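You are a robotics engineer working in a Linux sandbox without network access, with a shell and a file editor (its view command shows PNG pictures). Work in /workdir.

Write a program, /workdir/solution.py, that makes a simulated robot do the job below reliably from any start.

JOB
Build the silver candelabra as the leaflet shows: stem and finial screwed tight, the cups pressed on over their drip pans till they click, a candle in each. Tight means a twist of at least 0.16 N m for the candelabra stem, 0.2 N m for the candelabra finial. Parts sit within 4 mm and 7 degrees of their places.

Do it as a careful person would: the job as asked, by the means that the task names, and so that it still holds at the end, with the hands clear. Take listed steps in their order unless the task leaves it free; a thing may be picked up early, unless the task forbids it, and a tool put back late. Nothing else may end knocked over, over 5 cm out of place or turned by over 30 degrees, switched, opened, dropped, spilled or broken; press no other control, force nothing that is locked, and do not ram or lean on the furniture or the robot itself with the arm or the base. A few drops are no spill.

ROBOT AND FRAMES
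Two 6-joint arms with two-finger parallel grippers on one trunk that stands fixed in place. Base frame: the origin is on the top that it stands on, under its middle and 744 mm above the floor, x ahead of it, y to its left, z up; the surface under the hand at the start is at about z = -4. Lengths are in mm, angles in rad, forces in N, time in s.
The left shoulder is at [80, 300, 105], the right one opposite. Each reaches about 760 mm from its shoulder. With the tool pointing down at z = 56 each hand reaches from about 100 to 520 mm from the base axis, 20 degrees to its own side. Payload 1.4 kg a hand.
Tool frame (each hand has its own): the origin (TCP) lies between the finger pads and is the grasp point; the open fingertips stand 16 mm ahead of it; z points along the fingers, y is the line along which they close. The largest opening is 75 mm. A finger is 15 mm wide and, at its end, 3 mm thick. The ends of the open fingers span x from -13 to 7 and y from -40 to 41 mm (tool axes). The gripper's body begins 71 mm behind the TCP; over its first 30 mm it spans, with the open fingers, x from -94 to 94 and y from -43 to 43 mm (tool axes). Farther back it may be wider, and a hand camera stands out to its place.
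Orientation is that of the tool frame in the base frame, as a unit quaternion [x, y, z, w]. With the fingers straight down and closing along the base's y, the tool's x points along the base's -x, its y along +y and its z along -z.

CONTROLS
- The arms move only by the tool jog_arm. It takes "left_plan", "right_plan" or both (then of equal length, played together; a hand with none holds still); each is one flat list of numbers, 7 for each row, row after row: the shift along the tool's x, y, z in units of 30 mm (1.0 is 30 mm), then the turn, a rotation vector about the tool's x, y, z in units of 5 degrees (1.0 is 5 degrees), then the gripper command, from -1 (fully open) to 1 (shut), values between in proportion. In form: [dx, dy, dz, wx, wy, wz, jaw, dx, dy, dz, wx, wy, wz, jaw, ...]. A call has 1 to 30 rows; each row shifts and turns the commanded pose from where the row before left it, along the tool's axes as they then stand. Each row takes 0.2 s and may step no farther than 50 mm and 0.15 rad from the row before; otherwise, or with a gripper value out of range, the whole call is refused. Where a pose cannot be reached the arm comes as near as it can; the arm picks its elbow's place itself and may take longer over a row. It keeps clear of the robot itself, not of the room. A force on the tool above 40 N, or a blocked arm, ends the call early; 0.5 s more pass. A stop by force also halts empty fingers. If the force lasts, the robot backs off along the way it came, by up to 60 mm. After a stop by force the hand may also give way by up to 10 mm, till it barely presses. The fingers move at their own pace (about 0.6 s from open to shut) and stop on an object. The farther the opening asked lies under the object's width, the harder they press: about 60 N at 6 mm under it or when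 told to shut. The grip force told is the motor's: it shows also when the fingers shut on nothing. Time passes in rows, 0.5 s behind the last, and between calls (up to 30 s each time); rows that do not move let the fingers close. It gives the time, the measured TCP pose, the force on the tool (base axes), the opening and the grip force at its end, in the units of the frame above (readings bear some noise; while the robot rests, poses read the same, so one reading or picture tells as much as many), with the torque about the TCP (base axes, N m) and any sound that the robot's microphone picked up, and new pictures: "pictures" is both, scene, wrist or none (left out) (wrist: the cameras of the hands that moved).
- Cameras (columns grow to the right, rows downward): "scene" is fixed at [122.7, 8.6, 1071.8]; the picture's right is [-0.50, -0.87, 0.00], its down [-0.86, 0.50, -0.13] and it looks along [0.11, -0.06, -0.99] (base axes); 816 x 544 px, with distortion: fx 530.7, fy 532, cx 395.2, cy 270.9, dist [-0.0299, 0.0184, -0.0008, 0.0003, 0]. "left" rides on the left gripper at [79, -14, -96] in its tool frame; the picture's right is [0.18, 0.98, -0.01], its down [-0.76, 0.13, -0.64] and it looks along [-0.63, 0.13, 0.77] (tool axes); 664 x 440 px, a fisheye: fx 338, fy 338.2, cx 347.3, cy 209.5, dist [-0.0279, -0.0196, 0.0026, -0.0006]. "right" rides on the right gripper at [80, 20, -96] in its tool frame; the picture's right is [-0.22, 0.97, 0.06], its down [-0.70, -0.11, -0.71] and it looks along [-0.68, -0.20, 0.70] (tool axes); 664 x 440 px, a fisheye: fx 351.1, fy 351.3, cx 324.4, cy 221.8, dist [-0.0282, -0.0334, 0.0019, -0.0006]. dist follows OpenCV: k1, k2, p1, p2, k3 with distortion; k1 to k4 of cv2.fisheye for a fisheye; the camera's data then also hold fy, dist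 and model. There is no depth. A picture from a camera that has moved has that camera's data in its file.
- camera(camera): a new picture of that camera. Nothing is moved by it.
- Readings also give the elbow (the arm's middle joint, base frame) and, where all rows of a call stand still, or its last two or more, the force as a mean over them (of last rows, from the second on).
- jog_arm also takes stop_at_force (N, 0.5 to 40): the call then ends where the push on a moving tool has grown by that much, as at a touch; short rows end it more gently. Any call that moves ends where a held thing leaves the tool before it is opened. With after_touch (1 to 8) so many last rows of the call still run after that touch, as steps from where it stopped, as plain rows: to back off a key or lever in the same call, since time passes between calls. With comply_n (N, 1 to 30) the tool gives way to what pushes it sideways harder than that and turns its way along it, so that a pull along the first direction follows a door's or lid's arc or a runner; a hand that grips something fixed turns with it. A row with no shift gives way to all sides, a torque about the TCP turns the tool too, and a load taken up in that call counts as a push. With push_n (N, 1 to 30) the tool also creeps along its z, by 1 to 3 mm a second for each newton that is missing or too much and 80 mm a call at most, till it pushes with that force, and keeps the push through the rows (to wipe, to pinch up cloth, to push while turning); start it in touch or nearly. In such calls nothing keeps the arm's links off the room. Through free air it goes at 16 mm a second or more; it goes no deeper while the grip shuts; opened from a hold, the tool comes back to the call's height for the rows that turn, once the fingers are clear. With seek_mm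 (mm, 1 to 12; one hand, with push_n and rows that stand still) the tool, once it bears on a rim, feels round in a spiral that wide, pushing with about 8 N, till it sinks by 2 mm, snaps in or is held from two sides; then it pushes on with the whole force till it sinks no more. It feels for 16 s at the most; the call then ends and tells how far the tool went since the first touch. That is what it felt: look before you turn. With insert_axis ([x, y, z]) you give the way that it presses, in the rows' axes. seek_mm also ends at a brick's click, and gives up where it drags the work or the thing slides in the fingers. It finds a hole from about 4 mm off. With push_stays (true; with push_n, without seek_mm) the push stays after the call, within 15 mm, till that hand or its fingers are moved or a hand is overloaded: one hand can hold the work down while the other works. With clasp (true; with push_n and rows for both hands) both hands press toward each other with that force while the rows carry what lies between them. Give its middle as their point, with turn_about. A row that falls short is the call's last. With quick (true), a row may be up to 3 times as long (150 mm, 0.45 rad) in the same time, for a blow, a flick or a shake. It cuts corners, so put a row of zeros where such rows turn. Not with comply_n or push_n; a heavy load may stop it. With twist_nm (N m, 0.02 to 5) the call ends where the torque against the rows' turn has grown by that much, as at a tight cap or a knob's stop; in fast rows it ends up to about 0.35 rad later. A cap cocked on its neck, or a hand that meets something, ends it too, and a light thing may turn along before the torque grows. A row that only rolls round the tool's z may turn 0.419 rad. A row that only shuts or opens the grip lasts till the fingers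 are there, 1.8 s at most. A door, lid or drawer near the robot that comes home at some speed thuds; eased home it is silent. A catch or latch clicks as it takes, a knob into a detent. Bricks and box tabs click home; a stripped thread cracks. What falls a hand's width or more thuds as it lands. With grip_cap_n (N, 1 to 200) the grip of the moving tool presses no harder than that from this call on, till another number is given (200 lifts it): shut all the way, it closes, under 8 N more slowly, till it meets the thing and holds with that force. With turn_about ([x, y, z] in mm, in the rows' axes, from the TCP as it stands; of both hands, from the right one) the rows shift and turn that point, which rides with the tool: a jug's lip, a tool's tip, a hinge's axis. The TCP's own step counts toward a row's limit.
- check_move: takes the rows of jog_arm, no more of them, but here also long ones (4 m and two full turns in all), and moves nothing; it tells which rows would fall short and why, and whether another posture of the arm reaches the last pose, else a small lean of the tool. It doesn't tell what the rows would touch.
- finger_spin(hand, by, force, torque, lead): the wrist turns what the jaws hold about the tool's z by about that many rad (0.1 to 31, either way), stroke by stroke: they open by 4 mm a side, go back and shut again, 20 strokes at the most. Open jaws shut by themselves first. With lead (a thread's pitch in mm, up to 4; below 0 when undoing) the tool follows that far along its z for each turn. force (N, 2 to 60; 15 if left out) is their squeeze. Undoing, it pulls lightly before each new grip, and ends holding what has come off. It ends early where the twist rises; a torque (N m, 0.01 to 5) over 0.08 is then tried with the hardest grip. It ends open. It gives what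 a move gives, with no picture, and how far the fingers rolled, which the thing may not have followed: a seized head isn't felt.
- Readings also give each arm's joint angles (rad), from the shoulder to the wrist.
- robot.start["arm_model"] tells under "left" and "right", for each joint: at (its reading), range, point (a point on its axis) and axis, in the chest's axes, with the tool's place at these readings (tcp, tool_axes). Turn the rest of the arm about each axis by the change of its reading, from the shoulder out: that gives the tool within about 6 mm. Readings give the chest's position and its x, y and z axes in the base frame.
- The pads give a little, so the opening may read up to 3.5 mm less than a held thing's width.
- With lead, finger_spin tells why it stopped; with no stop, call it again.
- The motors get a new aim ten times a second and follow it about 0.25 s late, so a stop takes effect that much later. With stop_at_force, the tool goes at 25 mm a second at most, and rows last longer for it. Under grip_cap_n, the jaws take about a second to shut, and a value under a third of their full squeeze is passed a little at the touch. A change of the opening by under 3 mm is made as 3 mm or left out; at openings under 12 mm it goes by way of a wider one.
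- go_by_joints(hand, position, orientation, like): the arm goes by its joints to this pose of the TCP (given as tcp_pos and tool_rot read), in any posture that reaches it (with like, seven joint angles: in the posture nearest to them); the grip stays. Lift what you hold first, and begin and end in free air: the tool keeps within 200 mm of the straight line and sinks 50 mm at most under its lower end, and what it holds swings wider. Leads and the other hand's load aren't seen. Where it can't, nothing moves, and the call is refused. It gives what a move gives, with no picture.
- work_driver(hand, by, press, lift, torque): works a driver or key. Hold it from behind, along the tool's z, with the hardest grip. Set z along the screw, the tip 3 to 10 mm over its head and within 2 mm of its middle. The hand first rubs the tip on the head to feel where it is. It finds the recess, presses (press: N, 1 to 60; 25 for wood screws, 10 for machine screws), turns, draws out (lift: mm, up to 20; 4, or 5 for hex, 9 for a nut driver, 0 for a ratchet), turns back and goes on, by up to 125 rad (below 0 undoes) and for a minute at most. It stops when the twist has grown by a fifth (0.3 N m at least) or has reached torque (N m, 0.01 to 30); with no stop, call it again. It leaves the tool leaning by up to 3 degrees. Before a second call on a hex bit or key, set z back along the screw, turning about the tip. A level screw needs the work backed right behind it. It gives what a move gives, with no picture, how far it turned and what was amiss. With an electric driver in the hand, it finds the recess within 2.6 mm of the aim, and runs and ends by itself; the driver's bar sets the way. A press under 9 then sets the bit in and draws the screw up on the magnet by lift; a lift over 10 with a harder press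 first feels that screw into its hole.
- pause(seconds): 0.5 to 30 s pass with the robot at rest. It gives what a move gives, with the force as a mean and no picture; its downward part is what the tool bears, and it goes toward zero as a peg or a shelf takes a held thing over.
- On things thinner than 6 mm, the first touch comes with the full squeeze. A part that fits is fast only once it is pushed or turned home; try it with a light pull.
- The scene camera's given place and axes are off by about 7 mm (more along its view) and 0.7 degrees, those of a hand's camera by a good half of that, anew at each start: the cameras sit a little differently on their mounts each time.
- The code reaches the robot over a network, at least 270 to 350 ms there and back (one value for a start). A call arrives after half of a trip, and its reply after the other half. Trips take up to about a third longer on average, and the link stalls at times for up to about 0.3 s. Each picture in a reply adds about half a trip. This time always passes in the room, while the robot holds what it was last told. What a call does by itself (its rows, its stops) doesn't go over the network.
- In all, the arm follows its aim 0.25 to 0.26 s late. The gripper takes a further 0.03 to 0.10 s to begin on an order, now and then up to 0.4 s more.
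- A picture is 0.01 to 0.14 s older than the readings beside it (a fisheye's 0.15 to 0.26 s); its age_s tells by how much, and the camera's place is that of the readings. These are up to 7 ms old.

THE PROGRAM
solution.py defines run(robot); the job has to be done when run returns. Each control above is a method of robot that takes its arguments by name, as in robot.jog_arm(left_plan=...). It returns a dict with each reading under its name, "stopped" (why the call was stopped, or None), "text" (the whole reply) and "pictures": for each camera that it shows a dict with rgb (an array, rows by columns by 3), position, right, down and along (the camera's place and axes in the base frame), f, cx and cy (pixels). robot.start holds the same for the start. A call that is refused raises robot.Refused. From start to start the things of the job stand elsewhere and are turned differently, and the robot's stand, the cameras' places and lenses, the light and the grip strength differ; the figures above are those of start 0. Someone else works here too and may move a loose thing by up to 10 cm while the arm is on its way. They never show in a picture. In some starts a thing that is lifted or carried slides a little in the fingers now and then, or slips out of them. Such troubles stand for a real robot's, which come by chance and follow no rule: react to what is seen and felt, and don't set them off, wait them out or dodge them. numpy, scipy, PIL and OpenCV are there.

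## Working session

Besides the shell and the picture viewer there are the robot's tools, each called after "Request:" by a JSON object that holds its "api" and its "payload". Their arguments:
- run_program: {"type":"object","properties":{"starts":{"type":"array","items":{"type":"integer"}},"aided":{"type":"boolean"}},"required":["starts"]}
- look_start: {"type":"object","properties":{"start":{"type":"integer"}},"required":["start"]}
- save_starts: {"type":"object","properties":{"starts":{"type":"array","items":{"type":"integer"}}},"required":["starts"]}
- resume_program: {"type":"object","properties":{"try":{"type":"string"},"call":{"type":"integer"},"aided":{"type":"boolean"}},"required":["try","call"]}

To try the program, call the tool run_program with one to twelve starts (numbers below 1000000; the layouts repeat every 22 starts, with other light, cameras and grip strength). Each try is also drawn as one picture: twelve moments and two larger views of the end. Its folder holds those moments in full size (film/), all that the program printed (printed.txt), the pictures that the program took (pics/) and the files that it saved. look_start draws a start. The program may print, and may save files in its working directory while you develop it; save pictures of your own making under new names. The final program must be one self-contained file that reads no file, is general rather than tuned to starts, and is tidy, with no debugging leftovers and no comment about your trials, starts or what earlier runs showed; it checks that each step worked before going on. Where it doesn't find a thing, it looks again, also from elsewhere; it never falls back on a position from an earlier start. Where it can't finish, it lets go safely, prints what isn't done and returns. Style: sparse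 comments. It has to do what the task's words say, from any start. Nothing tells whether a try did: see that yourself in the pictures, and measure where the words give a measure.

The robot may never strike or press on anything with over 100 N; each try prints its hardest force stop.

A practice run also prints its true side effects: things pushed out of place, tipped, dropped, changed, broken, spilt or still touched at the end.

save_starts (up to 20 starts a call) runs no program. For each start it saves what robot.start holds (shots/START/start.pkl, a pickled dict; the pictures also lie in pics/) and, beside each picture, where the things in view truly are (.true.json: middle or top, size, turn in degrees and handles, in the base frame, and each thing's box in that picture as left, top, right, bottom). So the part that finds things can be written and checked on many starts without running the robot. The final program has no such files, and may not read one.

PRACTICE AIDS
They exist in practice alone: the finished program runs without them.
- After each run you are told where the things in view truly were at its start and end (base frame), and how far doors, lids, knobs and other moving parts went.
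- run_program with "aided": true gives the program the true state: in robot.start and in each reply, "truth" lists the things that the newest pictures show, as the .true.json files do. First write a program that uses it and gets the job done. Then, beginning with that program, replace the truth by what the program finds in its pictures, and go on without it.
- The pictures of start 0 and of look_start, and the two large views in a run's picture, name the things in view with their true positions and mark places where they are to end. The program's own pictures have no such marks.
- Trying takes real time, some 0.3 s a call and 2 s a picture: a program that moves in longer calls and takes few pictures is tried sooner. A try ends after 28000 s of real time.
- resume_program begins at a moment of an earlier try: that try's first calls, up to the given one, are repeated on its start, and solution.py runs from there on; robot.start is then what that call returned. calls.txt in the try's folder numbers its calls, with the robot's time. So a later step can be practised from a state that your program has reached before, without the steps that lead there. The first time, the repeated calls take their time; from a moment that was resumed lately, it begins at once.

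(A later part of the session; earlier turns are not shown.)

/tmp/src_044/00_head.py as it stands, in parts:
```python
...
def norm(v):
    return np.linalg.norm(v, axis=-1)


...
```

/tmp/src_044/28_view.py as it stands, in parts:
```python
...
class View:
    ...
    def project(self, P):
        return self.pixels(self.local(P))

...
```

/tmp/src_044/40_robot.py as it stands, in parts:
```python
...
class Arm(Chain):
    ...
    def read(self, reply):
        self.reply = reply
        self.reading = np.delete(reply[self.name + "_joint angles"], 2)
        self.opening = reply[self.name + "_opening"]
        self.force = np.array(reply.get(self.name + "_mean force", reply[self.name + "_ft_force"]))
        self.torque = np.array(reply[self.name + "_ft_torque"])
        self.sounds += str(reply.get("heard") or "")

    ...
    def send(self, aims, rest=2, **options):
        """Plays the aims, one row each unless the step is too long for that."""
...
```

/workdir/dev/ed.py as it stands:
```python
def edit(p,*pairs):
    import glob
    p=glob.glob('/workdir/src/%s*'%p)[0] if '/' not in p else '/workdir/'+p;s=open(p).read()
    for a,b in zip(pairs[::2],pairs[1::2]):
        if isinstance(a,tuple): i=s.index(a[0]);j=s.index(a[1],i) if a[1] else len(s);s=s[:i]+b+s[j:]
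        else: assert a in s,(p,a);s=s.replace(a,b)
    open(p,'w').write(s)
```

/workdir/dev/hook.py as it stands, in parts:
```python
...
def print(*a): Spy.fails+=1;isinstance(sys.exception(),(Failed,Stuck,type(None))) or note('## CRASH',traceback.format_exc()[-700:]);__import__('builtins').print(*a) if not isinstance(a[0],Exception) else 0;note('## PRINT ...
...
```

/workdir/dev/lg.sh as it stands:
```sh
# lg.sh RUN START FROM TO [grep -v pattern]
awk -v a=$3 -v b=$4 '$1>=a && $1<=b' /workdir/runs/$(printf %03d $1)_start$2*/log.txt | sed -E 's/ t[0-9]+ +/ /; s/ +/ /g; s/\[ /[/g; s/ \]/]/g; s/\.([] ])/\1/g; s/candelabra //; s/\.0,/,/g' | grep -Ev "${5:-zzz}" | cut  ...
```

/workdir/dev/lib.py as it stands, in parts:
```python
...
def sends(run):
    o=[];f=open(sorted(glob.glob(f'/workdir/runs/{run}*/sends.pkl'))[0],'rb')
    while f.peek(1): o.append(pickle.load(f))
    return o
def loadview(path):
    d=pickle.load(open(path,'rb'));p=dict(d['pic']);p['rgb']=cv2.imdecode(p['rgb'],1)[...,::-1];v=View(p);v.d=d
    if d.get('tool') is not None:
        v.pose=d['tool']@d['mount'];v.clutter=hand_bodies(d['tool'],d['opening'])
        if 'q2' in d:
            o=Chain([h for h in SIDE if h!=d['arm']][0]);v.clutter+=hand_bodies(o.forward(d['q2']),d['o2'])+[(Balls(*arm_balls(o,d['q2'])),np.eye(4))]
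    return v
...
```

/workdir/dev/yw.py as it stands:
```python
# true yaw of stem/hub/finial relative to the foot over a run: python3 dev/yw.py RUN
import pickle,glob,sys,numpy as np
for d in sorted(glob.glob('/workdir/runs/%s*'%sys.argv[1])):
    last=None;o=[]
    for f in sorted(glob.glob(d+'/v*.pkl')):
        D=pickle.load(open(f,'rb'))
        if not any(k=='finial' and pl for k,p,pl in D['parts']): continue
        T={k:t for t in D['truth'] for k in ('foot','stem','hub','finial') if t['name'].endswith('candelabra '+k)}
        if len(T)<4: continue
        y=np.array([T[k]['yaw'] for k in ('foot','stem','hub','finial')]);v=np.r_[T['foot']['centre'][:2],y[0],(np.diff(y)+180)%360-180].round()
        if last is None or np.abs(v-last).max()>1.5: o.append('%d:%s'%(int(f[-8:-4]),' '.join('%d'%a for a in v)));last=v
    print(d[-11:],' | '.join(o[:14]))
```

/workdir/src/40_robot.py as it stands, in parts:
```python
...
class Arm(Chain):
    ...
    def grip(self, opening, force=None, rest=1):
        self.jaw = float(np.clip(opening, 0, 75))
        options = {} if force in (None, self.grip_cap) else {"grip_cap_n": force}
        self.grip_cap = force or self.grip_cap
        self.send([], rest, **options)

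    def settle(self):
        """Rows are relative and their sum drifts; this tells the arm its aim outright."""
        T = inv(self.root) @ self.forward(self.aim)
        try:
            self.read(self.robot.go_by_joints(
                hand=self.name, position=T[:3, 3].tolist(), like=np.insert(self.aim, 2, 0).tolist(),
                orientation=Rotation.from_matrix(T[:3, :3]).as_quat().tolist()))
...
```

```bash
cd /workdir && python3 dev/yw.py 044; sh dev/lg.sh 44 304 170 310 "match|shows" | head -70; echo; sh dev/lg.sh 44 304 941 1095 "match|shows"
```

```text
44_start296 343:275 -126 117 153 147 -174 | 435:274 -126 117 153 145 -180 | 491:274 -126 117 153 146 179 | 602:274 -126 117 153 146 -180 | 606:274 -126 117 153 146 179 | 782:274 -126 117 153 145 -180 | 934:286 -121 105 153 140 -179 | 957:257 -65 46 153 140 -179 | 1120:257 -65 46 153 138 -177
44_start297 276:369 -104 94 88 -172 95 | 376:368 -104 92 88 -172 83 | 429:367 -107 90 88 -173 83 | 1075:367 -107 90 89 -175 85
44_start298 329:355 -256 27 159 -35 -122 | 421:355 -256 27 159 -36 -125 | 515:355 -256 27 161 -36 -126 | 1160:355 -256 27 160 -37 -124
44_start299 325:386 -291 84 36 -60 109 | 416:386 -291 84 36 -61 101
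44_start300 277:367 78 -103 174 10 72 | 382:367 79 -104 174 10 62 | 637:366 78 -106 175 9 63
44_start301 418:428 -225 142 21 -70 81 | 514:428 -225 141 22 -71 70 | 986:404 -234 163 21 -70 70 | 993:410 -227 156 22 -71 70
44_start302 270:353 -340 -69 169 -52 122 | 356:353 -340 -69 168 -53 115
44_start303 323:348 -240 -160 27 -169 -133 | 414:347 -240 -161 27 -170 -141 | 615:347 -240 -161 29 -169 -141 | 620:347 -240 -161 31 -169 -141 | 988:347 -240 -161 30 -167 -142
44_start304 409:326 -220 -167 -44 88 -34 | 508:325 -220 -168 -44 87 -45 | 1062:325 -220 -168 -44 85 -43
44_start305 331:342 -202 121 26 -56 44 | 441:342 -202 121 25 -57 38 | 1196:342 -202 121 25 -55 37 | 1230:354 -203 132 29 -54 37
44_start306 422:369 -359 -114 -170 -104 -157 | 514:369 -359 -114 -172 -104 -169 | 686:369 -359 -114 -170 -105 -168 | 871:369 -359 -114 -165 -104 -169
44_start307 304:377 -222 -178 9 140 142 | 401:377 -222 -178 9 139 134
173 r stroke 170 [270.2 -203.7 87.1] lag [-0.8 -0.7 0.7 -1.1 0.4 1] F [1.1 1.6 0.6] [-6 -5 9] o 28.1
178 r stroke 170 [270.6 -203.5 85.9] lag [-0.6 -0.9 0.6 -1 0.8 1.3] F [2.2 0.3 1] [15 -9 9] o 28.1
183 r stroke 170 [270.9 -203.4 84.9] lag [-0.7 -1.2 0.7 -1 0.7 1.5] F [1.1 2.4 0.1] [-7 -18 7] o 28.1
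188 !! {'stopped': 'stopped in row 11 (right hand): the torque grew by the amount asked; the commanded pose is now the measured on
188 r stroke 65 [271.1 -201.3 85.4] lag [0 0 0 0 0 0] F [0.9 0.5 1.2] [4 -14 -21] o 28.1
198 r felt [0, np.float64(0.25), np.float64(0.3), np.float64(0.31), np.float64(0.43), np.float64(0.41)] [272.8 -202.8 85.6] lag [-
198 r stroke 25 [272.8 -202.8 85.6] lag [-1 0.6 -1 0.9 -0.8 2.1] F [-3.2 0.1 -0.6] [-11 -16 41] o 28.1
199 !! {'right hand out of reach, approached as far as the arm can': "row 1 (row 1: the arm can't take that pose from this posture
199 ## PRINT the right arm stopped: row 1 (row 1: the arm can't take that pose from this posture; short by 0.0 mm and 0.052 rad) b
199 # recover
212 peek [271 -204.6 61.4] [206, 209, 212]
212 refit lll host2 0.30 [0.6 0.4 -0.1] [0 0 0]
222 !! {'stopped': 'stopped in row 3 (right hand): the torque grew by the amount asked; the commanded pose is now the measured one
222 r stroke 5 [271.2 -202.2 90.3] lag [0 0 0 0 0 0] F [2.4 4.8 3] [-11 39 -31] o 28.4
229 r felt [0, np.float64(0.44), np.float64(0.45)] [272.8 -201.5 85.3] lag [-0.9 1 -1 0.9 -0.5 2.1] F [-3.9 0.5 -0.6] [-15 -28 45]
229 r stroke 10 [272.8 -201.5 85.3] lag [-0.9 1 -1 0.9 -0.5 2.1] F [-3.9 0.5 -0.6] [-15 -28 45] o 28.1
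230 !! {'right hand out of reach, approached as far as the arm can': "row 1 (row 1: the arm can't take that pose from this posture
230 ## PRINT the right arm stopped: row 1 (row 1: the arm can't take that pose from this posture; short by 0.0 mm and 0.052 rad) b
230 # recover
239 settle moved [0 1.3 -2.5 0.1 0.1 0.7] lag [0.1 1.1 -1.2 0.2 0.2 0.8]
243 peek [271.6 -204.2 61.3] [234, 240, 243]
243 refit rll host2 0.30 [-0.3 0.7 -0.2] [0 0 0]
251 !! {'stopped': 'stopped in row 3 (left hand): the torque grew by the amount asked; the commanded pose is now the measured one'
251 l stroke 0 [263.6 -204.9 87.6] lag [0 0 0 0 0 0] F [1.6 4.8 -2.2] [-12 -13 -29] o 28.1
258 l felt [0, np.float64(0.57), np.float64(0.64)] [267.6 -197.8 78.3] lag [-0.7 -1.6 0.8 -1.1 -2.5 -2.6] F [-2.4 -2.4 -0.5] [7 -6
258 l stroke 10 [267.6 -197.8 78.3] lag [-0.7 -1.6 0.8 -1.1 -2.5 -2.6] F [-2.4 -2.4 -0.5] [7 -6 64] o 28.1
262 refit l host2 0.29 [2.7 -0.3 0] [0 0 0]
262 T stem [271, -203, 92.0] yaw 154.0 tilt 0 d [-2.9 0.6 -1.4]
262 check_seat l stem 0.36 [-0.3 0.1 0.9] [-0.8 -0.4 -1.1]
262 # seated stem [0 -0 1] 0.0 True
262 # drag [338.5 -222.9 24.2]
265 take_hold l stem 0.39 [-2.7 -0.1 0.5] [-1.2 -0.1 -0.8]
270 l haul 6.265451030123849 3.973454896987615 [278.9 -196.2 82.6] lag [-1.4 0.8 -3.5 -6.1 2.6 -1] F [-9.4 8.2 -2.9] [-13 -23 5] o
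271 l haul 15.155362615741957 4.684463738425804 [286.8 -200.9 81.2] lag [-1.9 0.3 -3.4 -7.9 3.9 -0.9] F [-8.7 7.8 -3] [-3 -8 2] o 
272 l haul 26.7203215657735 5.12796784342265 [297.9 -204 80.7] lag [-2 0.1 -3.3 -6.5 3.9 -0.3] F [-9.2 6.5 -3.9] [-13 -20 -3] o 28
273 l haul 35.75702138865956 5.824297861134045 [306.8 -205.8 81.5] lag [-2.1 0.4 -3.9 -7 3.5 -1.4] F [-9.1 6.2 -3.7] [-6 -1 -13] o
274 l haul 47.716218104763826 6.228378189523618 [318.2 -209.5 80.7] lag [-2.2 0 -3.4 -7.5 4.8 -1.6] F [-9.2 7.3 -4.1] [-12 11 -21]
275 l haul 61.97744106834445 6.402255893165556 [332.3 -212.1 80.6] lag [-2 -0.1 -3.7 -7.4 4.4 -1.7] F [-9.9 7.7 -4.6] [-6 16 -8] o
290 peek [334.1 -218.6 58.7] [281, 287, 290]
290 refit lrr host2 0.33 [-7.5 2.3 0.2] [0 0 0]
298 !! {'stopped': 'stopped in row 3 (right hand): the torque grew by the amount asked; the commanded pose is now the measured one
298 r stroke 5 [328.7 -221.8 82.8] lag [0 0 0 0 0 0] F [-3.8 -0.2 -0.2] [5 -26 -31] o 28.1
305 r felt [0, np.float64(0.38), np.float64(0.51)] [323.6 -220.5 82.8] lag [0.7 -1.2 1 -0.7 1.1 2.4] F [3.6 -2 1.5] [19 30 51] o 2
305 r stroke 10 [323.6 -220.5 82.8] lag [0.7 -1.2 1 -0.7 1.1 2.4] F [3.6 -2 1.5] [19 30 51] o 28.1
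309 refit r host2 0.38 [-0.2 -2.9 0] [0 0 0]
309 T stem [326, -220, 92.0] yaw 149.0 tilt 0 d [-0.5 -1 -1.6]
309 check_seat r stem 0.35 [-0.9 -1 0.4] [-0.2 0.5 -0.3]
309 # seated stem [-0 0 0.1] 0.0 True
309 # carry hub [432 -153 11] r 4 1.6 0.4 seat [327 -219 119] lean 25

941 check_seat r cup 0.59 [0.9 -0.7 1.3] [-0.1 -0.7 -0.1]
941 # seated cup [0 0 1.5] 0.0 True
941 # carry cup [414 -345 13] r 109 0.4 0.0 table [109 -104 10] lean 81
944 take_hold r cup 0.32 [-0.9 1.7 2.7] [-0 2.3 0.2]
950 hold r cup 0.34 [0.3 1 -2.1] [0.4 -1.1 -0]
950 picked 26.6
954 hold r cup 0.36 [-0.3 -0 0.7] [-0.2 0.6 -0.2]
960 put_down r cup 0.32 [0.9 2.6 1] [-1.2 -1.1 2.6]
960 # carry cup [124 -109 14] l 16 0.5 2.2 seat [270 -296 164] lean 80
967 take_hold l cup 0.00 [0 0 0] [0 0 0]
967 ## PRINT the cup is gone build install carry pick take_hold
967 # recover
979 peek [124.1 -109.4 15.7] [970, 973, 979]
979 search cup[123 -108]1.6 |
979 # carry cup [123 -108 14] l 16 1.9 2.2 seat [270 -296 164] lean 80
984 take_hold l cup 0.00 [0 0 0] [0 0 0]
984 ## PRINT the cup is gone build install carry pick take_hold
984 # recover
996 peek [123.4 -107.6 15.7] [987, 993, 996]
996 search cup[123 -107]1.7 |
996 # carry cup [123 -107 14] l 16 3.1 2.2 seat [270 -296 164] lean 80
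1001 take_hold l cup 0.00 [0 0 0] [0 0 0]
1001 ## PRINT the cup is gone build install carry pick take_hold
1001 # recover
1010 peek [123.3 -107.5 15.7] [1004, 1007, 1010]
1010 search cup[123 -107]1.5 |
1010 # examine cup [113.4 -425.8 13.9] 1.49
1022 peek [113.4 -425.8 13.9] [1016, 1019, 1022]
1022 # carry cup [113 -426 14] r 6 2.7 2.4 seat [249 -160 164] lean 53
1025 take_hold r cup 0.33 [0.2 0.8 -0.7] [3.1 0.2 -1.6]
1029 hold r cup 0.38 [1.7 0.5 -2.4] [0.4 -3.2 0.2]
1029 picked 26.6
1029 insert
1035 hold rl cup 0.33 [-0.8 -0.1 2] [0 2.9 -0.5]
1039 hold rl cup 0.35 [0.1 -0.2 0] [-0.1 -0.8 -0.1]
1042 start [-2.9 0.2 17.2] tilt [0.1 -6.8 -0.1] F [-0.8 0.2 -0.1]
1043 landed [-1.4 -0.7 13.5] tilt [-0.6 -7.5 -0.1] F [-0.2 1.5 2.3]
1044 slid [-0.5 -1 12.3] tilt [0.1 -6.7 -0.4] F [0.2 -2 0.3]
1045 slid [2.8 1.9 11.3] tilt [0.7 -6.6 -0.5] F [2 -0.4 -1.8]
1046 upright [2.2 2.5 4] tilt [0.3 0.4 -0.7] F [2 0.1 1]
1047 sink 0 [2.8 1.5 1] tilt [-0.3 -0 0.3] F [-1.1 1.4 4.3]
1048 sink 0 [3.4 1.3 -0.5] tilt [-0.2 -0.2 -0] F [-0.6 0.3 5.6]
1049 sink 0 [2.6 -0.3 0] tilt [-0.8 0.2 -0.4] F [-1.3 -0.2 5.7]
1051 hold rl cup 0.32 [-6.2 1.3 -3.7] [0.6 -8.9 0.7]
1051 seen [0.3 -1.4 9.6] tilt [-7.4 6.3 0.2] F [-0.6 0.3 5.8]
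1052 sink 0 [1.5 -4.1 9.1] tilt [-1.5 0.5 1] F [-3.2 2 9.1]
1053 sink 1 [2.8 -3.6 6.9] tilt [0.2 0.3 0.8] F [-1.6 -0.4 6.1]
1054 sink 0 [1.8 -3.9 7.5] tilt [-1 0.4 -0] F [-2.6 0.1 11.3]
1055 sink 1 [3.4 -4.3 6.3] tilt [-0.1 0.3 0.7] F [-2.7 -0.2 5.4]
1056 sink 0 [2.7 -4.4 7.7] tilt [-1.3 0.3 -0.1] F [-1.8 0.3 9.8]
1057 sink 1 [2.8 -4.8 6.3] tilt [-0.1 0.4 0.5] F [-1.5 -1.2 5.8]
1058 sink 0 [3 -5.9 7.6] tilt [-1.4 0.2 0.3] F [-3.5 -0.4 10.4]
1059 sink 1 [2.6 -5.8 6.7] tilt [0.3 0.3 0.5] F [-2.2 -1 5.3]
1060 sink 2 [4.3 -5.2 5.3] tilt [0.2 0.2 0.7] F [-2.1 0 7.4]
1061 sink 0 [4.1 -5.9 7.9] tilt [-1.3 0.4 -0.2] F [-1 -1.1 10.1]
1063 hold rl cup 0.40 [-10.6 1.6 -1.6] [-0.4 -3.8 0.4]
1063 seen [-3.3 -9.4 17] tilt [-4.7 2.7 1.3] F [-1.8 -0.5 10.1]
1064 ## PRINT the cup sits badly in the fingers build install carry insert check_hold
1064 # recover
1070 hold r cup 0.18 [2.5 -1.4 -4] [0.3 15.1 2.4]
1078 put_down r cup 0.38 [2 -4.2 0.7] [0.4 0.1 -2.5]
1092 peek [335.7 -215.8 146.7] [1084, 1087, 1092]
1092 refit llr host14 0.25 [-1.8 -2.7 0.3] [0 0 -1]
1092 # end real 4017 busy 3128 cpu 403 mem 375
```

```bash
cd /workdir && grep -h "can't take" runs/044_start304/log.txt | cut -c1-500 | head -2; ls runs/044_start304 | head -30; ls runs/044_start304/pics | tail -50 | tr '\n' ' '; grep -n "^ *96[5-8]" runs/044_start304/calls.txt | cut -c1-200; cat dev/lib.py; cat dev/hook.py | head -70
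```

```text
199 t509 !! {'right hand out of reach, approached as far as the arm can': "row 1 (row 1: the arm can't take that pose from this posture; short by 0.0 mm and 0.052 rad)"}
199 t509 ## PRINT the right arm stopped: row 1 (row 1: the arm can't take that pose from this posture; short by 0.0 mm and 0.052 rad) build screw grip send send
a006882d4.npz
a1a0ca537.npz
a2aebf1d0.npz
a3a8decf6.npz
a3b4635ce.npz
a4fda40a2.npz
a6305a427.npz
a71eb117e.npz
a7562d18a.npz
aacd55121.npz
abeb3b366.npz
ae9ec1cf2.npz
afad31c28.npz
calls.txt
f0106_take_hold_stem.jpg
f0112_hold_stem.jpg
f0117_hold_stem.jpg
f0117_match_host1.jpg
f0118_hold_stem.jpg
f0118_match_host1.jpg
f0121_hold_stem.jpg
f0121_match_host1.jpg
f0122_hold_stem.jpg
f0122_match_host1.jpg
f0132_hold_stem.jpg
f0132_match_host1.jpg
f0133_hold_stem.jpg
f0133_match_host1.jpg
f0137_check_seat_stem.jpg
f0137_match_host1.jpg
900_right.json 900_right.png 901_left.json 901_left.png 905_right.json 905_right.png 906_left.json 906_left.png 912_right.json 912_right.png 918_right.json 918_right.png 923_right.json 923_right.png 924_left.json 924_left.png 926_right.json 926_right.png 927_left.json 927_left.png 937_right.json 937_right.png 938_left.json 938_left.png 950_right.json 950_right.png 954_right.json 954_right.png 959_right.json 959_right.png 962_right.json 962_right.png 968_right.json 968_right.png 972_right.json 972_right.png 976_right.json 976_right.png 981_right.json 981_right.png 982_left.json 982_left.png 984_right.json 984_right.png 985_left.json 985_left.png 994_right.json 994_right.png 995_left.json 995_left.png 965:965 2263.0 s jog_arm
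966:966 2264.1 s go_by_joints
967:967 2265.1 s jog_arm
968:968 2269.3 s jog_arm
import sys,pickle,time,glob,os
for f in sorted(glob.glob('/workdir/src/*.py')): exec(compile(open(f).read(),f,'exec'))
np.set_printoptions(precision=2,suppress=True,linewidth=170)
_h=open('/workdir/dev/hook.py').read();exec(_h[_h.index('def overlay'):_h.index('class Spy')])
def paste(rows,out='/tmp/m.png'):
    R=[np.hstack([np.pad(i,((0,max(j.shape[0] for j in r)-i.shape[0]),(0,0),(0,0))) for i in r]) for r in rows if r]
    cv2.imwrite(out,np.vstack([np.pad(i,((0,0),(0,max(j.shape[1] for j in R)-i.shape[1]),(0,0))) for i in R]))
def sends(run):
    o=[];f=open(sorted(glob.glob(f'/workdir/runs/{run}*/sends.pkl'))[0],'rb')
    while f.peek(1): o.append(pickle.load(f))
    return o
def loadview(path):
    d=pickle.load(open(path,'rb'));p=dict(d['pic']);p['rgb']=cv2.imdecode(p['rgb'],1)[...,::-1];v=View(p);v.d=d
    if d.get('tool') is not None:
        v.pose=d['tool']@d['mount'];v.clutter=hand_bodies(d['tool'],d['opening'])
        if 'q2' in d:
            o=Chain([h for h in SIDE if h!=d['arm']][0]);v.clutter+=hand_bodies(o.forward(d['q2']),d['o2'])+[(Balls(*arm_balls(o,d['q2'])),np.eye(4))]
    return v
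def V(run,n): return loadview(glob.glob('/workdir/runs/%03d*/v%04d.pkl'%(run,n))[0])
def survey(s):
    S=pickle.load(open(f'/workdir/shots/{s}/start.pkl','rb'))
    class Rb: start=S
    H=Hands(Rb());Vs=[];T={}
    for f in sorted(glob.glob(f'/workdir/runs/02[34]_start{s}/v*.pkl')):
        v=loadview(f);v.arm=[a for a in H.arms if a.name==v.d['arm']][0];v.joints=[v.d['q'],v.d['q2']];v.openings=[v.d['opening'],v.d['o2']];Vs.append(v)
        v.clutter=robot_in(v)
        for t in v.d['truth']: T[(t['name'],tuple(np.round(np.array(t['centre'])/1)))]=t
    return H,Vs,list(T.values())
def calibrated(s):
    H,Vs,T=survey(s);z,P,A=pickle.load(open(f'/workdir/dev/cal/{s}.pkl','rb'));H.room.table=z
    for v,p in zip(Vs,P): v.pose=p
    for a,d in zip(H.arms,A): a.offset,a.flex,a.mount,a.root=d
    for v in Vs: v.joints=[v.joints[0]+v.arm.offset,v.joints[1]+v.arm.other.offset];v.clutter=robot_in(v)
    return H,Vs,T
NAME={'foot':'candelabra foot','stem':'candelabra stem','hub':'candelabra hub','finial':'candelabra finial','arm':'candelabra arm','pan':'drip pan','cup':'candle cup','candle':'red candle'}
DEBUG=[]
exec(_h[_h.index('def restore'):_h.index('_send=Arm.send')])
def CP(run,start,n): return restore(None,glob.glob('/workdir/runs/%03d_start%d*/s%04d.pkl'%(run,start,n))[0])


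import pickle,time,os,sys,traceback,zlib,resource
np.set_printoptions(precision=1,suppress=True,linewidth=200)
def overlay(v,bodies,n=330,others=()):
    P,T,w=visible_edges(v,bodies,[*others,*v.clutter]);A=np.vstack([apply(p,s.sparse) for s,p in bodies]);P0=(A.min(0)+A.max(0))/2
    z=unit(P0-v.eye);x=unit(np.cross(v.pose[:3,1],z));y=np.cross(z,x);Dd=norm(P0-v.eye)
    pr=lambda Q:np.c_[Q@x,Q@y]*(Dd/(Q@z))[:,None]
    half=np.abs(pr(A-v.eye)).max()*1.15
    g=np.linspace(-half,half,n);uv=v.project(P0+g[None,:,None]*x+g[:,None,None]*y).astype(np.float32)
    im=cv2.remap(np.ascontiguousarray(v.rgb[...,::-1]),uv[...,0],uv[...,1],cv2.INTER_CUBIC)
    for a,b in zip((pr(P-v.eye)/half+1)/2*(n-1),w): cv2.circle(im,tuple(np.round(a*8).astype(int).tolist()),5,(0,0,255) if b==1 else (0,200,0),-1,cv2.LINE_AA,3)
    return im
class Spy:
    n=0;t0=time.time();truth=[];now=0;busy=0;fails=0
    def __init__(s,robot): s.r=robot;s.start=dict(robot.start);s.Refused=robot.Refused
    def __getattr__(s,name):
        def f(**k):
            t=time.time()
            try: r=getattr(s.r,name)(**k)
            except s.Refused as e: note('!! refused',name,str(e)[:140]);raise
            Spy.n+=1;Spy.busy+=time.time()-t;Spy.now=r.get('time',Spy.now)
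            if r.get('pictures'): Spy.truth=r.get('truth') or []
            ex={a:b for a,b in r.items() if not a.startswith(('left_','right_','chest')) and a not in('text','time','pictures','truth','taken','arm_model') and 'joints allow' not in a and 'so far' not in a and b}
            if ex: note('!!',str(ex)[:160])
            return r
        return f
def note(*a):
    with open('log.txt','a') as f: __import__('builtins').print('%d t%.0f'%(Spy.n,Spy.now),*a,file=f)
def print(*a): Spy.fails+=1;isinstance(sys.exception(),(Failed,Stuck,type(None))) or note('## CRASH',traceback.format_exc()[-700:]);__import__('builtins').print(*a) if not isinstance(a[0],Exception) else 0;note('## PRINT',*a,*([f.name for f in traceback.extract_tb(a[0].__traceback__) if len(f.name)>1] if isinstance(a[0],Exception) else []))
NAME={'foot':'foot','stem':'a stem','hub':'hub','finial':'finial','arm':'a arm','pan':'drip pan','cup':' cup','candle':'red candle'}
def say(kind,near):
    T=[t for t in Spy.truth if NAME[kind] in t['name']]
    if T: t=min(T,key=lambda t:norm(t['centre']-near));note('   T',t['name'],t['centre'],'yaw',t['yaw'],'tilt',t['tilt'],'d',t['centre']-near)
def state(a,tag=''): note(a.name[0],tag,a.pose()[:3,3],'lag',(a.aim-a.reading)/DEG,'F',a.force,(a.torque*100).round().astype(int),'o',a.opening)
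_fit=fit
def fit(views,group,pose,free,others=(),*a,**k):
    T,s=_fit(views,group,pose,free,others,*a,**k);by=sys._getframe(1).f_code.co_name
    if by not in('merit','fit_trays','evidence','attempt'):
        g=[(group,np.eye(4))] if isinstance(group,Shape) else group;nm=[n for n in SHAPES if SHAPES[n] is g[-1][0]][0] if isinstance(group,Shape) else 'host%d'%len(g)
        c=a[0] if a else apply(g[-1][1],g[-1][0].centre);note('  ',by,''.join(v.arm.name[0] for v in views),nm,'%.2f'%s,apply(T,c)-apply(pose,c),rotvec(T[:3,:3]@pose[:3,:3].T)/DEG)
        for v in views: cv2.imwrite('f%04d_%s_%s.jpg'%(v.n,by,nm),overlay(v,[(sh,T@o) for sh,o in g],others=others))
    return T,s
def wrapm(cls,name,before=None,after=None):
    f=getattr(cls,name)
    def g(*a,**k):
        if before: before(*a,**k)
        r=f(*a,**k)
        if after: after(r,*a,**k)
        return r
    setattr(cls,name,g)
def _looked(v,self,arm):
    v.n=Spy.n
    pickle.dump(dict(pic=dict(arm.reply['pictures'][arm.name],rgb=cv2.imencode('.png',v.rgb[...,::-1])[1]),tool=arm.pose(),mount=arm.mount,opening=arm.opening,hold=arm.hold,held=arm.part and arm.part.kind,arm=arm.name,q=arm.joints(),offset=arm.offset,q2=arm.other.joints(),o2=arm.other.opening,truth=Spy.truth,parts=[(p.kind,p.pose,p.placed) for p in self.room.parts]),open('v%04d.pkl'%Spy.n,'wb'))
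wrapm(Eyes,'look',after=_looked)
_fh=Hands.find_hold
def find_hold(s,arm,views,*a):
    h=arm.hold;_fh(s,arm,views,*a);p=arm.part;o=[b.body for b in s.built()];d=difference(h,arm.hold,apply(inv(h),8*UP))
    note('   hold',''.join(v.arm.name[0] for v in views),p.kind,'%.2f'%evidence(views,*p.body,o),d[:3],d[3:]/DEG)
    for v in views: cv2.imwrite('f%04d_hold_%s.jpg'%(v.n,p.kind),overlay(v,[p.body],others=o))
Hands.find_hold=find_hold
def save(B,pending=None):
    class P(pickle.Pickler):
        def persistent_id(s,o):
            if isinstance(o,Spy): return 'robot',
            if isinstance(o,type) and globals().get(o.__name__) is o: return 'class',o.__name__
            if isinstance(o,Shape): return next((('shape',n) for n in SHAPES if SHAPES[n] is o),('mat',(o.box[1]-2).tolist()))
            if isinstance(o,dict) and 'pictures' in o: return 'reply',{k:v for k,v in o.items() if k!='pictures'}
            if isinstance(o,np.ndarray) and o.nbytes>2e5:
                n='a%08x.npz'%zlib.crc32(o.tobytes())
```

```bash
cd /workdir && export OMP_NUM_THREADS=1 && cat src/28_view.py src/30_fit.py; python3 - <<'E'
exec(open('/workdir/dev/lib.py').read())
v=loadview('runs/044_start304/v0967.pkl')
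im=np.ascontiguousarray(v.rgb[...,::-1]);uv=v.project(np.array([[124,-109,14.]]))[0];cv2.circle(im,tuple(uv.astype(int).tolist()),40,(0,0,255),1);cv2.imwrite('/tmp/m.png',im);print(v.eye,v.d['tool'][:3,3],v.d['q'])
E
grep -n '"mast"' -A3 src/25_parts.py
```

```text
# ---------------------------------------------------------------- pictures

class Block:
    """A convex solid that can stand in the way of a camera."""

    def __init__(self, corners):
        self.corners = np.array(corners, float)
        self.planes = ConvexHull(self.corners).equations

    def hides(self, P, eye, slack):
        a, b = (X @ self.planes[:, :3].T + self.planes[:, 3] - slack for X in (P, eye))
        t = a / (a - b + 1e-9)
        return np.where(a > b, t, 0).max(1, initial=0) < np.where(a < b, t, 1).min(1, initial=1)


class Balls:
    def __init__(self, centres, radii):
        self.centres, self.radii = centres, radii

    def hides(self, P, eye, slack):
        C, length = self.centres - eye, norm(P - eye)[:, None]
        ahead = (P - eye) / length @ C.T
        t = np.clip(ahead, 0, length)
        return ((C * C).sum(1) - 2 * t * ahead + t * t < (self.radii + slack) ** 2).any(1)


FINGER_CORNERS = np.array([(x, y, z) for z, far, thick in ((16, -6, 3), (-50, -80, 28), (-66, -80, 28))
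                           for x in (far, 7.5) for y in (0, thick)])
FINGERS = {side: Block(FINGER_CORNERS * [1, side, 1]) for side in (-1, 1)}
PALM = Block(list(itertools.product((-94, 12), (-62, 62), (-60, -110))))


def hand_bodies(tool, opening):
    return [(FINGERS[s], tool @ frame(p=(0, s * opening / 2, 0))) for s in (-1, 1)] + [(PALM, tool)]


def concealed(P, eye, bodies, slack=1.0):
    return np.any([np.zeros(len(P), bool)] + [s.hides(apply(inv(T), P), apply(inv(T), eye), slack) for s, T in bodies], 0)


class View:
    """A picture of a hand's camera."""

    def __init__(self, picture):
        self.rgb = np.asarray(picture["rgb"])
        self.f = np.array([picture["f"], picture.get("fy", picture["f"])])
        self.middle = np.array([picture["cx"], picture["cy"]])
        self.k = np.array(picture["dist"], float)
        u, _, v = np.linalg.svd(np.array([picture["right"], picture["down"], picture["along"]]).T)
        self.pose = frame(u @ v, picture["position"])
        self.clutter, self.edges, self.mask = [], None, None
        circle, bright = np.zeros(self.rgb.shape[:2], np.uint8), cv2.blur(self.rgb.max(-1), (5, 5)) > 12
        cv2.fillConvexPoly(circle, cv2.convexHull(cv2.findNonZero(bright.astype(np.uint8))), 1)
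        self.valid = cv2.erode(circle, np.ones((9, 9)), borderValue=0)

    @property
    def eye(self):
        return self.pose[:3, 3]

    def local(self, P):
        return (P - self.eye) @ self.pose[:3, :3]

    def pixels(self, X):
        r = np.hypot(X[..., 0], X[..., 1]) + 1e-9
        t = np.minimum(np.arctan2(r, X[..., 2]), 1.35)
        gain = t * np.polyval([*self.k[::-1], 1], t * t) / r
        return X[..., :2] * gain[..., None] * self.f + self.middle

    def project(self, P):
        return self.pixels(self.local(P))

    def usable(self):
        """The mask of what the picture shows of the room, without the robot."""
        if self.mask is None:
            rows, cols = self.rgb.shape[:2]
            off = (np.stack(np.meshgrid(np.arange(1.5, cols, 4), np.arange(1.5, rows, 4)), -1) - self.middle) / self.f
            t = np.linspace(0, 1.35, 60)
            t = np.interp(norm(off), t * np.polyval([*self.k[::-1], 1], t * t), t)[..., None]
            rays = np.dstack([unit(off) * np.sin(t), np.cos(t)]).reshape(-1, 3)
            clear = ~concealed(apply(self.pose, 900 * rays), self.eye, self.clutter, 3).reshape(off.shape[:2])
            self.mask = cv2.resize(clear.astype(np.uint8), (cols, rows), interpolation=cv2.INTER_NEAREST) & self.valid
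        return self.mask

    def around(self, point, radius):
        """The part of the picture that shows a ball, with the robot masked out."""
        uv = self.project(point + radius * np.array(list(itertools.product((-0.8, 0.8), repeat=3))))
        size = np.array(self.rgb.shape[1::-1])
        low, high = np.clip(uv.min(0), 0, size - 9).astype(int), np.clip(uv.max(0), 9, size).astype(int)
        cut, crop = np.s_[low[1]:high[1], low[0]:high[0]], copy.copy(self)
        crop.rgb, crop.valid, crop.middle = self.rgb[cut], self.usable()[cut], self.middle - low
        crop.clutter, crop.edges, crop.mask = [], None, crop.valid
        return crop

    def tensor(self):
        """Gradient tensor of brightness and colour: energy, two oriented parts, validity."""
        if self.edges is None:
            L = np.log(self.rgb.astype(np.float32) + 25)
            colour = np.dstack([5 * (L[..., 0] - L[..., 1]), 2.5 * (L[..., 2] - L[..., 1])])
            C = np.dstack([blur(L.mean(-1), 0.6), blur(colour, 1.0)]) / (0.04 * 32)
            gx, gy = cv2.Scharr(C, cv2.CV_32F, 1, 0), cv2.Scharr(C, cv2.CV_32F, 0, 1)
            xx, yy, xy = (gx * gx).sum(-1), (gy * gy).sum(-1), (gx * gy).sum(-1)
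            self.edges = np.dstack([xx + yy, xx - yy, 2 * xy, np.ones_like(xx)]) * self.valid[..., None]
        return self.edges


def blur(image, sigma):
    return cv2.GaussianBlur(image, (0, 0), sigma)


def sample(image, uv):
    return cv2.remap(image, uv.astype(np.float32), None, cv2.INTER_LINEAR)


# ---------------------------------------------------------------- fitting shapes to pictures

def edge_profiles(view, P, T, reach):
    """How much of an edge there is at each step across the projected model edges."""
    uv = view.project(P)
    tangent = view.project(P + 0.5 * T) - uv
    length = norm(tangent) * norm(P - view.eye) / (0.5 * view.f[0])
    n = unit(tangent)[:, ::-1] * [1, -1]
    t = np.arange(-reach, reach + 0.01, 0.5)
    at = (uv[:, None] + n[:, None] * t[:, None]).astype(np.float32)
    S = cv2.remap(view.tensor(), at[..., 0], at[..., 1], cv2.INTER_LINEAR)
    aligned = S[..., 1] * (n[:, :1] ** 2 - n[:, 1:] ** 2) + S[..., 2] * 2 * n[:, :1] * n[:, 1:]
    g = cv2.GaussianBlur(np.sqrt(np.maximum(S[..., 0] + aligned, 0) / 2), (5, 1), 1.0)
    before, after = np.roll(g, 1, 1), np.roll(g, -1, 1)
    peak = (g > before) & (g >= after)
    peak[:, :2] = peak[:, -2:] = False
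    i, j = np.nonzero(peak)
    top, a, b = g[i, j], before[i, j], after[i, j]
    place = 2 * (j + (a - b) / (2 * (a + b - 2 * top)))
    strength = np.clip(aligned[i, j] / (S[i, j, 0] + 1e-9), 0, 1) ** 3 * top ** 1.5 / (top ** 1.5 + 1)
    peaks = np.zeros((len(P), 2 * len(t) - 1), np.float32)
    peaks[i, np.round(place).astype(int)] = strength
    return peaks, n, length, S[:, len(t) // 2, 3] > 0.5


def spread(peaks, sigma):
    """Each peak widened to a bell of that many pixels."""
    out = peaks.copy()
    for k in range(1, min(int(10 * sigma) + 1, peaks.shape[1])):
        bell = peaks * np.float32(np.exp(-0.5 * (k / 4 / sigma) ** 2))
        np.maximum(out[:, k:], bell[:, :-k], out=out[:, k:])
        np.maximum(out[:, :-k], bell[:, k:], out=out[:, :-k])
    return out


def visible_edges(view, bodies, others=(), thin=1):
    """Edges of the (shape, pose) bodies that the view can see."""
    found = []
    for k, (shape, pose) in enumerate(bodies):
        P, T, w = shape.edges(apply(inv(pose), view.eye), thin)
        P, T = apply(pose, P), T @ pose[:3, :3].T
        for m, (other, where) in enumerate([*bodies, *others]):
            if m != k:
                back = inv(where)
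                free = ~other.hides(apply(back, P), apply(back, view.eye), -0.35 if m < len(bodies) else 1.0)
                P, T, w = P[free], T[free], w[free]
        found.append((P, T, w))
    return [np.concatenate(a) for a in zip(*found)]


def displaced(pose, d, centre):
    return shifted(turned(pose, rotation(d[3:]), centre), d[:3])


def freedom(shift, turn, axes=np.eye(3)):
    """Likely errors of a pose: mm along and degrees about the axes."""
    sigma = np.r_[np.broadcast_to(shift, 3), np.broadcast_to(turn, 3) * DEG]
    return (np.kron(np.eye(2), axes) * sigma)[:, sigma > 0]


def fit(views, group, pose, free, others=(), centre=None, stages=(2.0, 1.2, 0.8, 0.7), thin=1):
    """Fits a rigid group of (shape, offset) to the views. Returns the pose and a score of 0 to 1."""
    if isinstance(group, Shape):
        group = [(group, np.eye(4))]
    if centre is None:
        centre = np.mean([apply(offset, shape.centre) for shape, offset in group], axis=0)
    rng, size = np.random.default_rng(0), free.shape[1]
    x, score = np.zeros(size), 0.0
    for stage, sigma in enumerate(stages):
        now = displaced(pose, free @ x, apply(pose, centre))
        reach, spacing = (24, 10, 6)[min(stage, 2)] if size else 4, thin * (2 if sigma > 1 else 1)
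        tables, rates, weights = [], [], []
        for view in views:
            bodies = [(shape, now @ offset) for shape, offset in group]
            P, T, w = visible_edges(view, bodies, [*others, *view.clutter], spacing)
            if not len(P):
                continue
            peaks, n, length, seen = edge_profiles(view, P, T, reach)
            grad = np.stack([((view.project(P + e / 2) - view.project(P - e / 2)) * n).sum(1) for e in np.eye(3)], 1)
            tables.append(peaks[seen])
            rates.append((np.c_[grad, np.cross(P - apply(now, centre), grad)] @ free)[seen])
            weights.append((w * np.minimum(length, 1))[seen])
        if sum(map(len, weights)) < 8:
            return pose, 0.0
        table, J, w = spread(np.vstack(tables), sigma), np.vstack(rates), np.concatenate(weights)
        w, J = np.float32(w / max(w.sum(), 60 / spacing)), np.float32(4 * J.T)
        starts = np.arange(len(w), dtype=np.int32) * table.shape[1]

        def support(steps):
            at = np.clip(steps.astype(np.float32) @ J + (4 * reach + 0.5), 0, 8 * reach).astype(np.int32)
            return table.ravel()[at + starts] @ w

        # An annealed swarm, whose steps move the edges by about the same amount in all directions.
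        swarm = np.zeros((1, size))
        stiffness = (J * w) @ J.T / 16
        for pixels in np.geomspace(reach / 4, sigma / 10, 9) if size else ():
            shake = np.linalg.cholesky(np.linalg.inv(stiffness / pixels ** 2 + np.eye(size) * reach / 4 / pixels))
            trial = swarm[rng.integers(len(swarm), size=500)] + rng.standard_normal((500, size)) @ shake.T
            trial = np.vstack([swarm, trial])
            swarm = trial[np.argsort(0.003 * ((trial + x) ** 2).sum(1) - support(trial))[:25]]
        x, score = x + swarm[0], float(support(swarm[:1])[0])
    return displaced(pose, free @ x, apply(pose, centre)), score


def evidence(views, group, pose, others=()):
    return fit(views, group, pose, np.zeros((6, 0)), others, stages=(0.8,))[1]
[ 50.1  -60.69 161.68] [ 129.8  -110.73   68.74] [1.34 0.69 1.11 1.28 1.61 0.63]
38:    "mast": Shape(lathe([(0, 0), (57, 0), (57, 20), (30, 40), (0, 40)], step=8),
39-                  lathe([(0, 0), (50, 0), (50, 700), (0, 700)], -20, step=8)),
40-}
```

View /tmp/m.png

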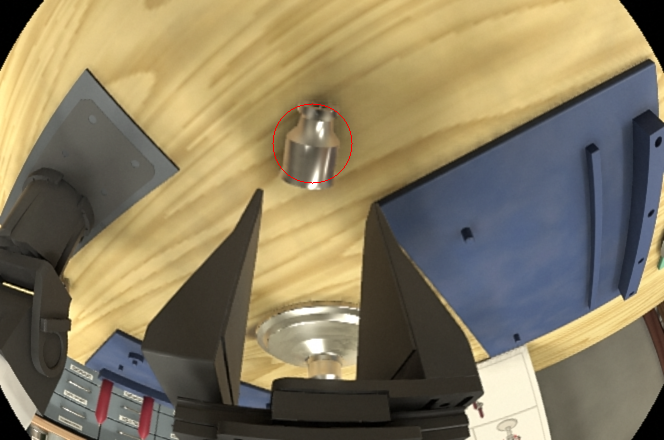

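```bash
cd /workdir && grep -n "def hides" -B2 -A22 src/20_shapes.py; python3 - <<'E'
exec(open('/workdir/dev/lib.py').read())
S=sends('044_start304')
print(type(S[0]),len(S[0]))
for s in S:
    n=s[0] if not isinstance(s,dict) else s['n']
    if 196<=n<=200: print(s)
E
```

```text
121-        return np.min([f(X) for f in self.fields], axis=0)
122-
123:    def hides(self, P, eye, slack=-0.35):
124-        """Which of the points lie behind this shape as seen from the eye."""
125-        d = unit(eye - P) + 1e-9
126-        walls = (self.box[:, None] - P) / d
127-        enter, leave = np.maximum(walls.min(0).max(1), 1), walls.max(0).min(1)
128-        close = enter < leave
129-        if close.any():
130-            t = np.linspace(enter[close], leave[close], int(min((leave - enter).max() / 1.5, 45)) + 2, axis=1)
131-            close[close] = self.distance(P[close, None] + d[close, None] * t[..., None]).min(1) < slack
132-        return close
133-
134-    def edges(self, eye, thin=1):
135-        """Visible outline and crease points, with their tangents and weights."""
136-        rings, creases = self.rings[::thin], self.creases[::thin]
137-        c, a, r, s = rings[:, :3], rings[:, 3:6], rings[:, 6:7], rings[:, 7:8]
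138-        height = ((eye - c) * a).sum(1, keepdims=True)
139-        across = eye - c - height * a
140-        cos = (r - s * height) / (norm(across)[:, None] + 1e-9)
141-        has = np.abs(cos[:, 0]) < 0.98
142-        sin = np.sqrt(np.maximum(1 - cos ** 2, 0))
143-        P, T = [], []
144-        for sign in (-1, 1):
145-            e = cos * unit(across) + sign * sin * np.cross(a, unit(across))
<class 'dict'> 15
{'n': 196, 't': 503.2, 'h': 'right', 'aim': array([ 0.48,  0.34,  1.7 ,  1.43,  1.61, -0.15]), 'read': array([ 0.5 ,  0.32,  1.73,  1.41,  1.62, -0.18]), 'q': array([ 0.5 ,  0.33,  1.74,  1.44,  1.6 , -0.13]), 'F': array([-4. , -1.5,  0. ]), 'M': array([-0.05, -0.27,  0.31]), 'o': 28.1, 'jaw': 0.0, 'g': 54.2, 'rows': 3, 'rest': 1, 'held': None, 'by': 'swing'}
{'n': 197, 't': 504.9, 'h': 'right', 'aim': array([ 0.45,  0.34,  1.7 ,  1.43,  1.59, -0.09]), 'read': array([ 0.47,  0.33,  1.72,  1.42,  1.6 , -0.13]), 'q': array([ 0.47,  0.34,  1.73,  1.44,  1.58, -0.08]), 'F': array([-2.6,  1.7,  0.2]), 'M': array([-0.13, -0.07,  0.43]), 'o': 28.1, 'jaw': 0.0, 'g': 53.7, 'rows': 3, 'rest': 1, 'held': None, 'by': 'swing'}
{'n': 198, 't': 506.5, 'h': 'right', 'aim': array([ 0.43,  0.34,  1.7 ,  1.43,  1.57, -0.04]), 'read': array([ 0.45,  0.33,  1.72,  1.41,  1.58, -0.07]), 'q': array([ 0.44,  0.34,  1.73,  1.44,  1.56, -0.02]), 'F': array([-3.2,  0.1, -0.6]), 'M': array([-0.11, -0.16,  0.41]), 'o': 28.1, 'jaw': 0.0, 'g': 54.2, 'rows': 3, 'rest': 1, 'held': None, 'by': 'swing'}
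{'n': 199, 't': 508.6, 'h': 'right', 'aim': array([ 0.45,  0.33,  1.72,  1.41,  1.58, -0.07]), 'read': array([ 0.45,  0.33,  1.72,  1.41,  1.58, -0.07]), 'q': array([ 0.45,  0.34,  1.73,  1.44,  1.55, -0.02]), 'F': array([-0.28,  0.19, -0.41]), 'M': array([-0.02,  0.02,  0.02]), 'o': 42.1, 'jaw': 42.4, 'g': 0.1, 'rows': 0, 'rest': 1, 'held': None, 'by': 'screw'}
```

```bash
cd /workdir && python3 - <<'E'
exec(open('/workdir/dev/ed.py').read())
edit('20','np.maximum(walls.min(0).max(1), 1), walls.max(0).min(1)','np.maximum(walls.min(0).max(1), 1), np.minimum(walls.max(0).min(1), norm(eye - P))')
edit('40','''        self.send([], rest, **options)

    def settle''','''        try:
            self.send([], rest, **options)
        except Blocked:
            if self.reply["stopped"]:
                raise
            self.settle()

    def settle''')
E
sh dev/lg.sh 44 306 545 880 "match|shows|slid|sink|landed|upright| start" | head -100
```

```text
547 T arm [399, -306, 141.0] yaw 60.0 tilt 2 d [12.1 -0.5 -5.3]
547 check_seat rl arm 0.28 [-0.8 0.4 -0.7] [-1.1 0.3 -0.3]
547 # seated arm [-0.8 -0 0] 2.2 False
547 # examine arm [613.3 -638.2 18.9] 1.09
559 peek [613.3 -638.2 18.9] [553, 556, 559]
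559 ## PRINT the arm is gone build install examine
559 # recover
568 peek [615.8 -637.6 11.1] [562, 565, 568]
568 search arm[663 -639]1.6 | arm[657 -634]0.8 arm[657 -630]0.8 arm[642 -635]0.7
568 # carry arm [537 -275 6] r 161 0.5 0.4 table [620 7 3] lean 106
571 take_hold r arm 0.27 [0.7 1.8 0.1] [2.5 -4.8 1.1]
575 hold r arm 0.41 [0.1 0.1 1] [0 -3.2 2.5]
575 picked 7.4
575 T arm [530, -263, 35.0] yaw 100.0 tilt 82 d [11.5 -0.7 -5.8]
578 hold r arm 0.39 [0 -0 0.1] [-0.2 0.2 -0.3]
586 put_down r arm 0.09 [-11.8 -4.2 -0.7] [-0.7 3.4 9.3]
598 peek [564.5 3.8 11.1] [589, 592, 598]
598 search arm[576 11]1.4 | arm[543 -35]0.9
598 # carry arm [558 -35 6] r 121 0.9 0.2 table [110 -68 3] lean 113
603 take_hold r arm 0.35 [-6 4 0.2] [0.7 -0.2 2.6]
608 hold r arm 0.33 [-1.6 0.5 1.5] [1.4 2.1 1.1]
608 picked 7.3
608 T arm [538, -23, 24.0] yaw 88.0 tilt 83 d [4.7 0.4 -6.5]
611 hold r arm 0.42 [0.9 -0.6 -1] [-0.2 -2.6 1.2]
617 put_down r arm 0.12 [3.3 0.6 -0.8] [-2.6 -0.5 4.6]
632 peek [107.8 -110.1 11.1] [624, 629, 632]
632 search arm[103 -106]1.3 | arm[100 -140]1.2 arm[100 -140]1.1 arm[99 -141]1.0 arm[-62 -87]0.9
632 # carry arm [103 -106 4] l 874 0.7 9.0 seat [374 -368 136] lean 101
638 take_hold l arm 0.27 [-1.6 -3.2 2.5] [-1.3 1.5 -0.5]
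643 hold l arm 0.28 [2.7 1.5 -3.2] [-3.4 1.8 -8.8]
643 picked 9.6
643 T arm [112, -87, 38.0] yaw -80.0 tilt 99 d [6.7 -4.3 -4.8]
643 # meeting 11.4 (np.int64(152), np.int64(0)) [404.2 7.3 253.9]
646 hold l arm 0.40 [-0.6 -0 0.2] [-1.3 -0.3 -0.5]
649 hold r arm 0.36 [-0.9 -1.5 0.2] [-0.4 -1.3 -0.3]
652 take_hold r arm 0.31 [1.2 -1.5 0.6] [-0 0 -0.5]
663 hold r arm 0.31 [-0.8 0.6 -0.2] [1 0.1 0.4]
663 # passed 7.4
663 T arm [407, -3, 278.0] yaw 2.0 tilt 34 d [10.9 -0.4 -3.5]
663 insert
669 hold rl arm 0.28 [-0.6 -0.3 0.7] [-0.7 0.1 -0.9]
669 T arm [427, -393, 182.0] yaw -31.0 tilt 1 d [11.4 -1 -4.4]
672 hold rl arm 0.30 [-0.4 -0.3 0.6] [-1 0.7 -0.2]
672 T arm [419, -388, 165.0] yaw -31.0 tilt 6 d [11 -1.2 -4.3]
682 hold rl arm 0.31 [0.8 0.1 0.1] [-0.1 -0.8 0.4]
682 T arm [420, -389, 142.0] yaw -30.0 tilt 0 d [11.1 -1.9 -4.4]
682 seen [-0.5 1.7 0.1] tilt [0.1 0.3 -0.5] F [-0.3 0.8 3.6]
687 T arm [421, -388, 141.0] yaw -29.0 tilt 2 d [12.5 0.4 -5.5]
687 check_seat rl arm 0.30 [-0.4 0.8 1.4] [2 1.8 2.2]
687 # seated arm [-0.8 -0 0] 2.2 False
687 # carry arm [576 11 10] l 5429 3.3 7.9 seat [346 -376 136] lean 81
693 take_hold l arm 0.05 [6.2 2.5 0.7] [-0.6 -0 5.9]
693 ## PRINT the arm is gone build install carry pick take_hold
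693 # recover
709 peek [576.3 11.3 11.1] [699, 704, 709]
709 search |
715 peek [100 -140.4 11.1] [712, 715]
715 search arm[117 -149]1.2 |
715 # carry arm [117 -149 2] r 1091 1.8 0.1 table [220 -558 3] lean 78
718 take_hold r arm 0.32 [0.7 0.6 0.4] [-1.2 1.5 1]
722 hold r arm 0.37 [-1.4 1.5 0.2] [1.2 0.7 -4.7]
722 picked 8.9
722 T arm [124, -145, 46.0] yaw 126.0 tilt 80 d [10.5 -0.4 -1.3]
725 hold r arm 0.36 [0.4 -0.2 -0.8] [0.3 0.2 1.2]
731 put_down r arm 0.30 [1 1 -1.8] [0.7 -0.4 0.6]
731 # carry arm [213 -515 5] r 111 0.2 0.3 seat [346 -376 136] lean 71
734 take_hold r arm 0.23 [3.5 -2.7 -1.2] [1.9 -1.4 1.7]
738 hold r arm 0.33 [-2 0.2 -0.1] [-2.7 0.7 -1.6]
738 picked 7.9
738 T arm [217, -520, 44.0] yaw 87.0 tilt 84 d [15.6 -4.3 -4.4]
738 insert
744 hold rl arm 0.29 [0 1 -0.4] [1.6 -0.4 -0.4]
744 T arm [333, -420, 189.0] yaw -120.0 tilt 1 d [12.2 -0.9 -3.9]
747 hold rl arm 0.29 [0.3 0.1 0.1] [-0.2 1.1 -0.3]
747 T arm [338, -411, 162.0] yaw -119.0 tilt 7 d [12.3 -0.8 -3.7]
755 hold rl arm 0.30 [-0.1 -0.3 -0.7] [1.5 2.6 1.4]
755 T arm [338, -411, 142.0] yaw -121.0 tilt 0 d [13.5 -1.5 -4.5]
755 seen [-0.2 -1.1 0.5] tilt [-1 0.6 -3.1] F [-0.1 1 5]
760 T arm [338, -412, 142.0] yaw -119.0 tilt 3 d [11 -1.2 -4.4]
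760 check_seat rl arm 0.33 [0.5 1 1.3] [2.1 -1.6 -2.2]
760 # seated arm [-0.8 0 0] 2.2 False
760 # examine arm [663.2 -638.9 11.2] 1.63
771 peek [663.2 -638.9 11.2] [765, 768, 771]
771 # carry arm [663 -639 12] r 2190 5.1 6.6 seat [338 -348 136] lean 80
774 take_hold r arm 0.30 [1.6 1.9 1.7] [0.3 -0.6 -0.7]
782 ## PRINT the arm is gone build install carry pick take_hold
782 # recover
791 peek [663 -638.9 11.1] [785, 788, 791]
791 search arm[668 -654]1.5 |
791 # examine arm [668.3 -654.2 9.1] 1.52
801 peek [668.3 -654.2 9.1] [794, 797, 801]
801 # carry arm [668 -654 8] r 2190 11.7 6.6 seat [338 -348 136] lean 80
805 take_hold r arm 0.33 [1 -2 0.5] [0.4 0.5 -0.8]
810 !! {'stopped': 'stopped in row 2 (right hand): the force on the tool passed its limit at 40 N (the readings are from after the
810 ## PRINT the right arm stopped: stopped in row 2 (right hand): the force on the tool passed its limit at 40 N (the readings ar
810 # recover
831 peek [363.6 -361.9 119.7] [820, 825, 831]
831 refit lrl host7 0.25 [0.7 -0.9 0.3] [0 0 0.3]
831 # carry arm [668 -654 8] r 2190 10.8 6.6 seat [339 -349 137] lean 80
837 take_hold r arm 0.16 [1.3 -9.2 1.6] [0.3 -1.8 0.7]
```

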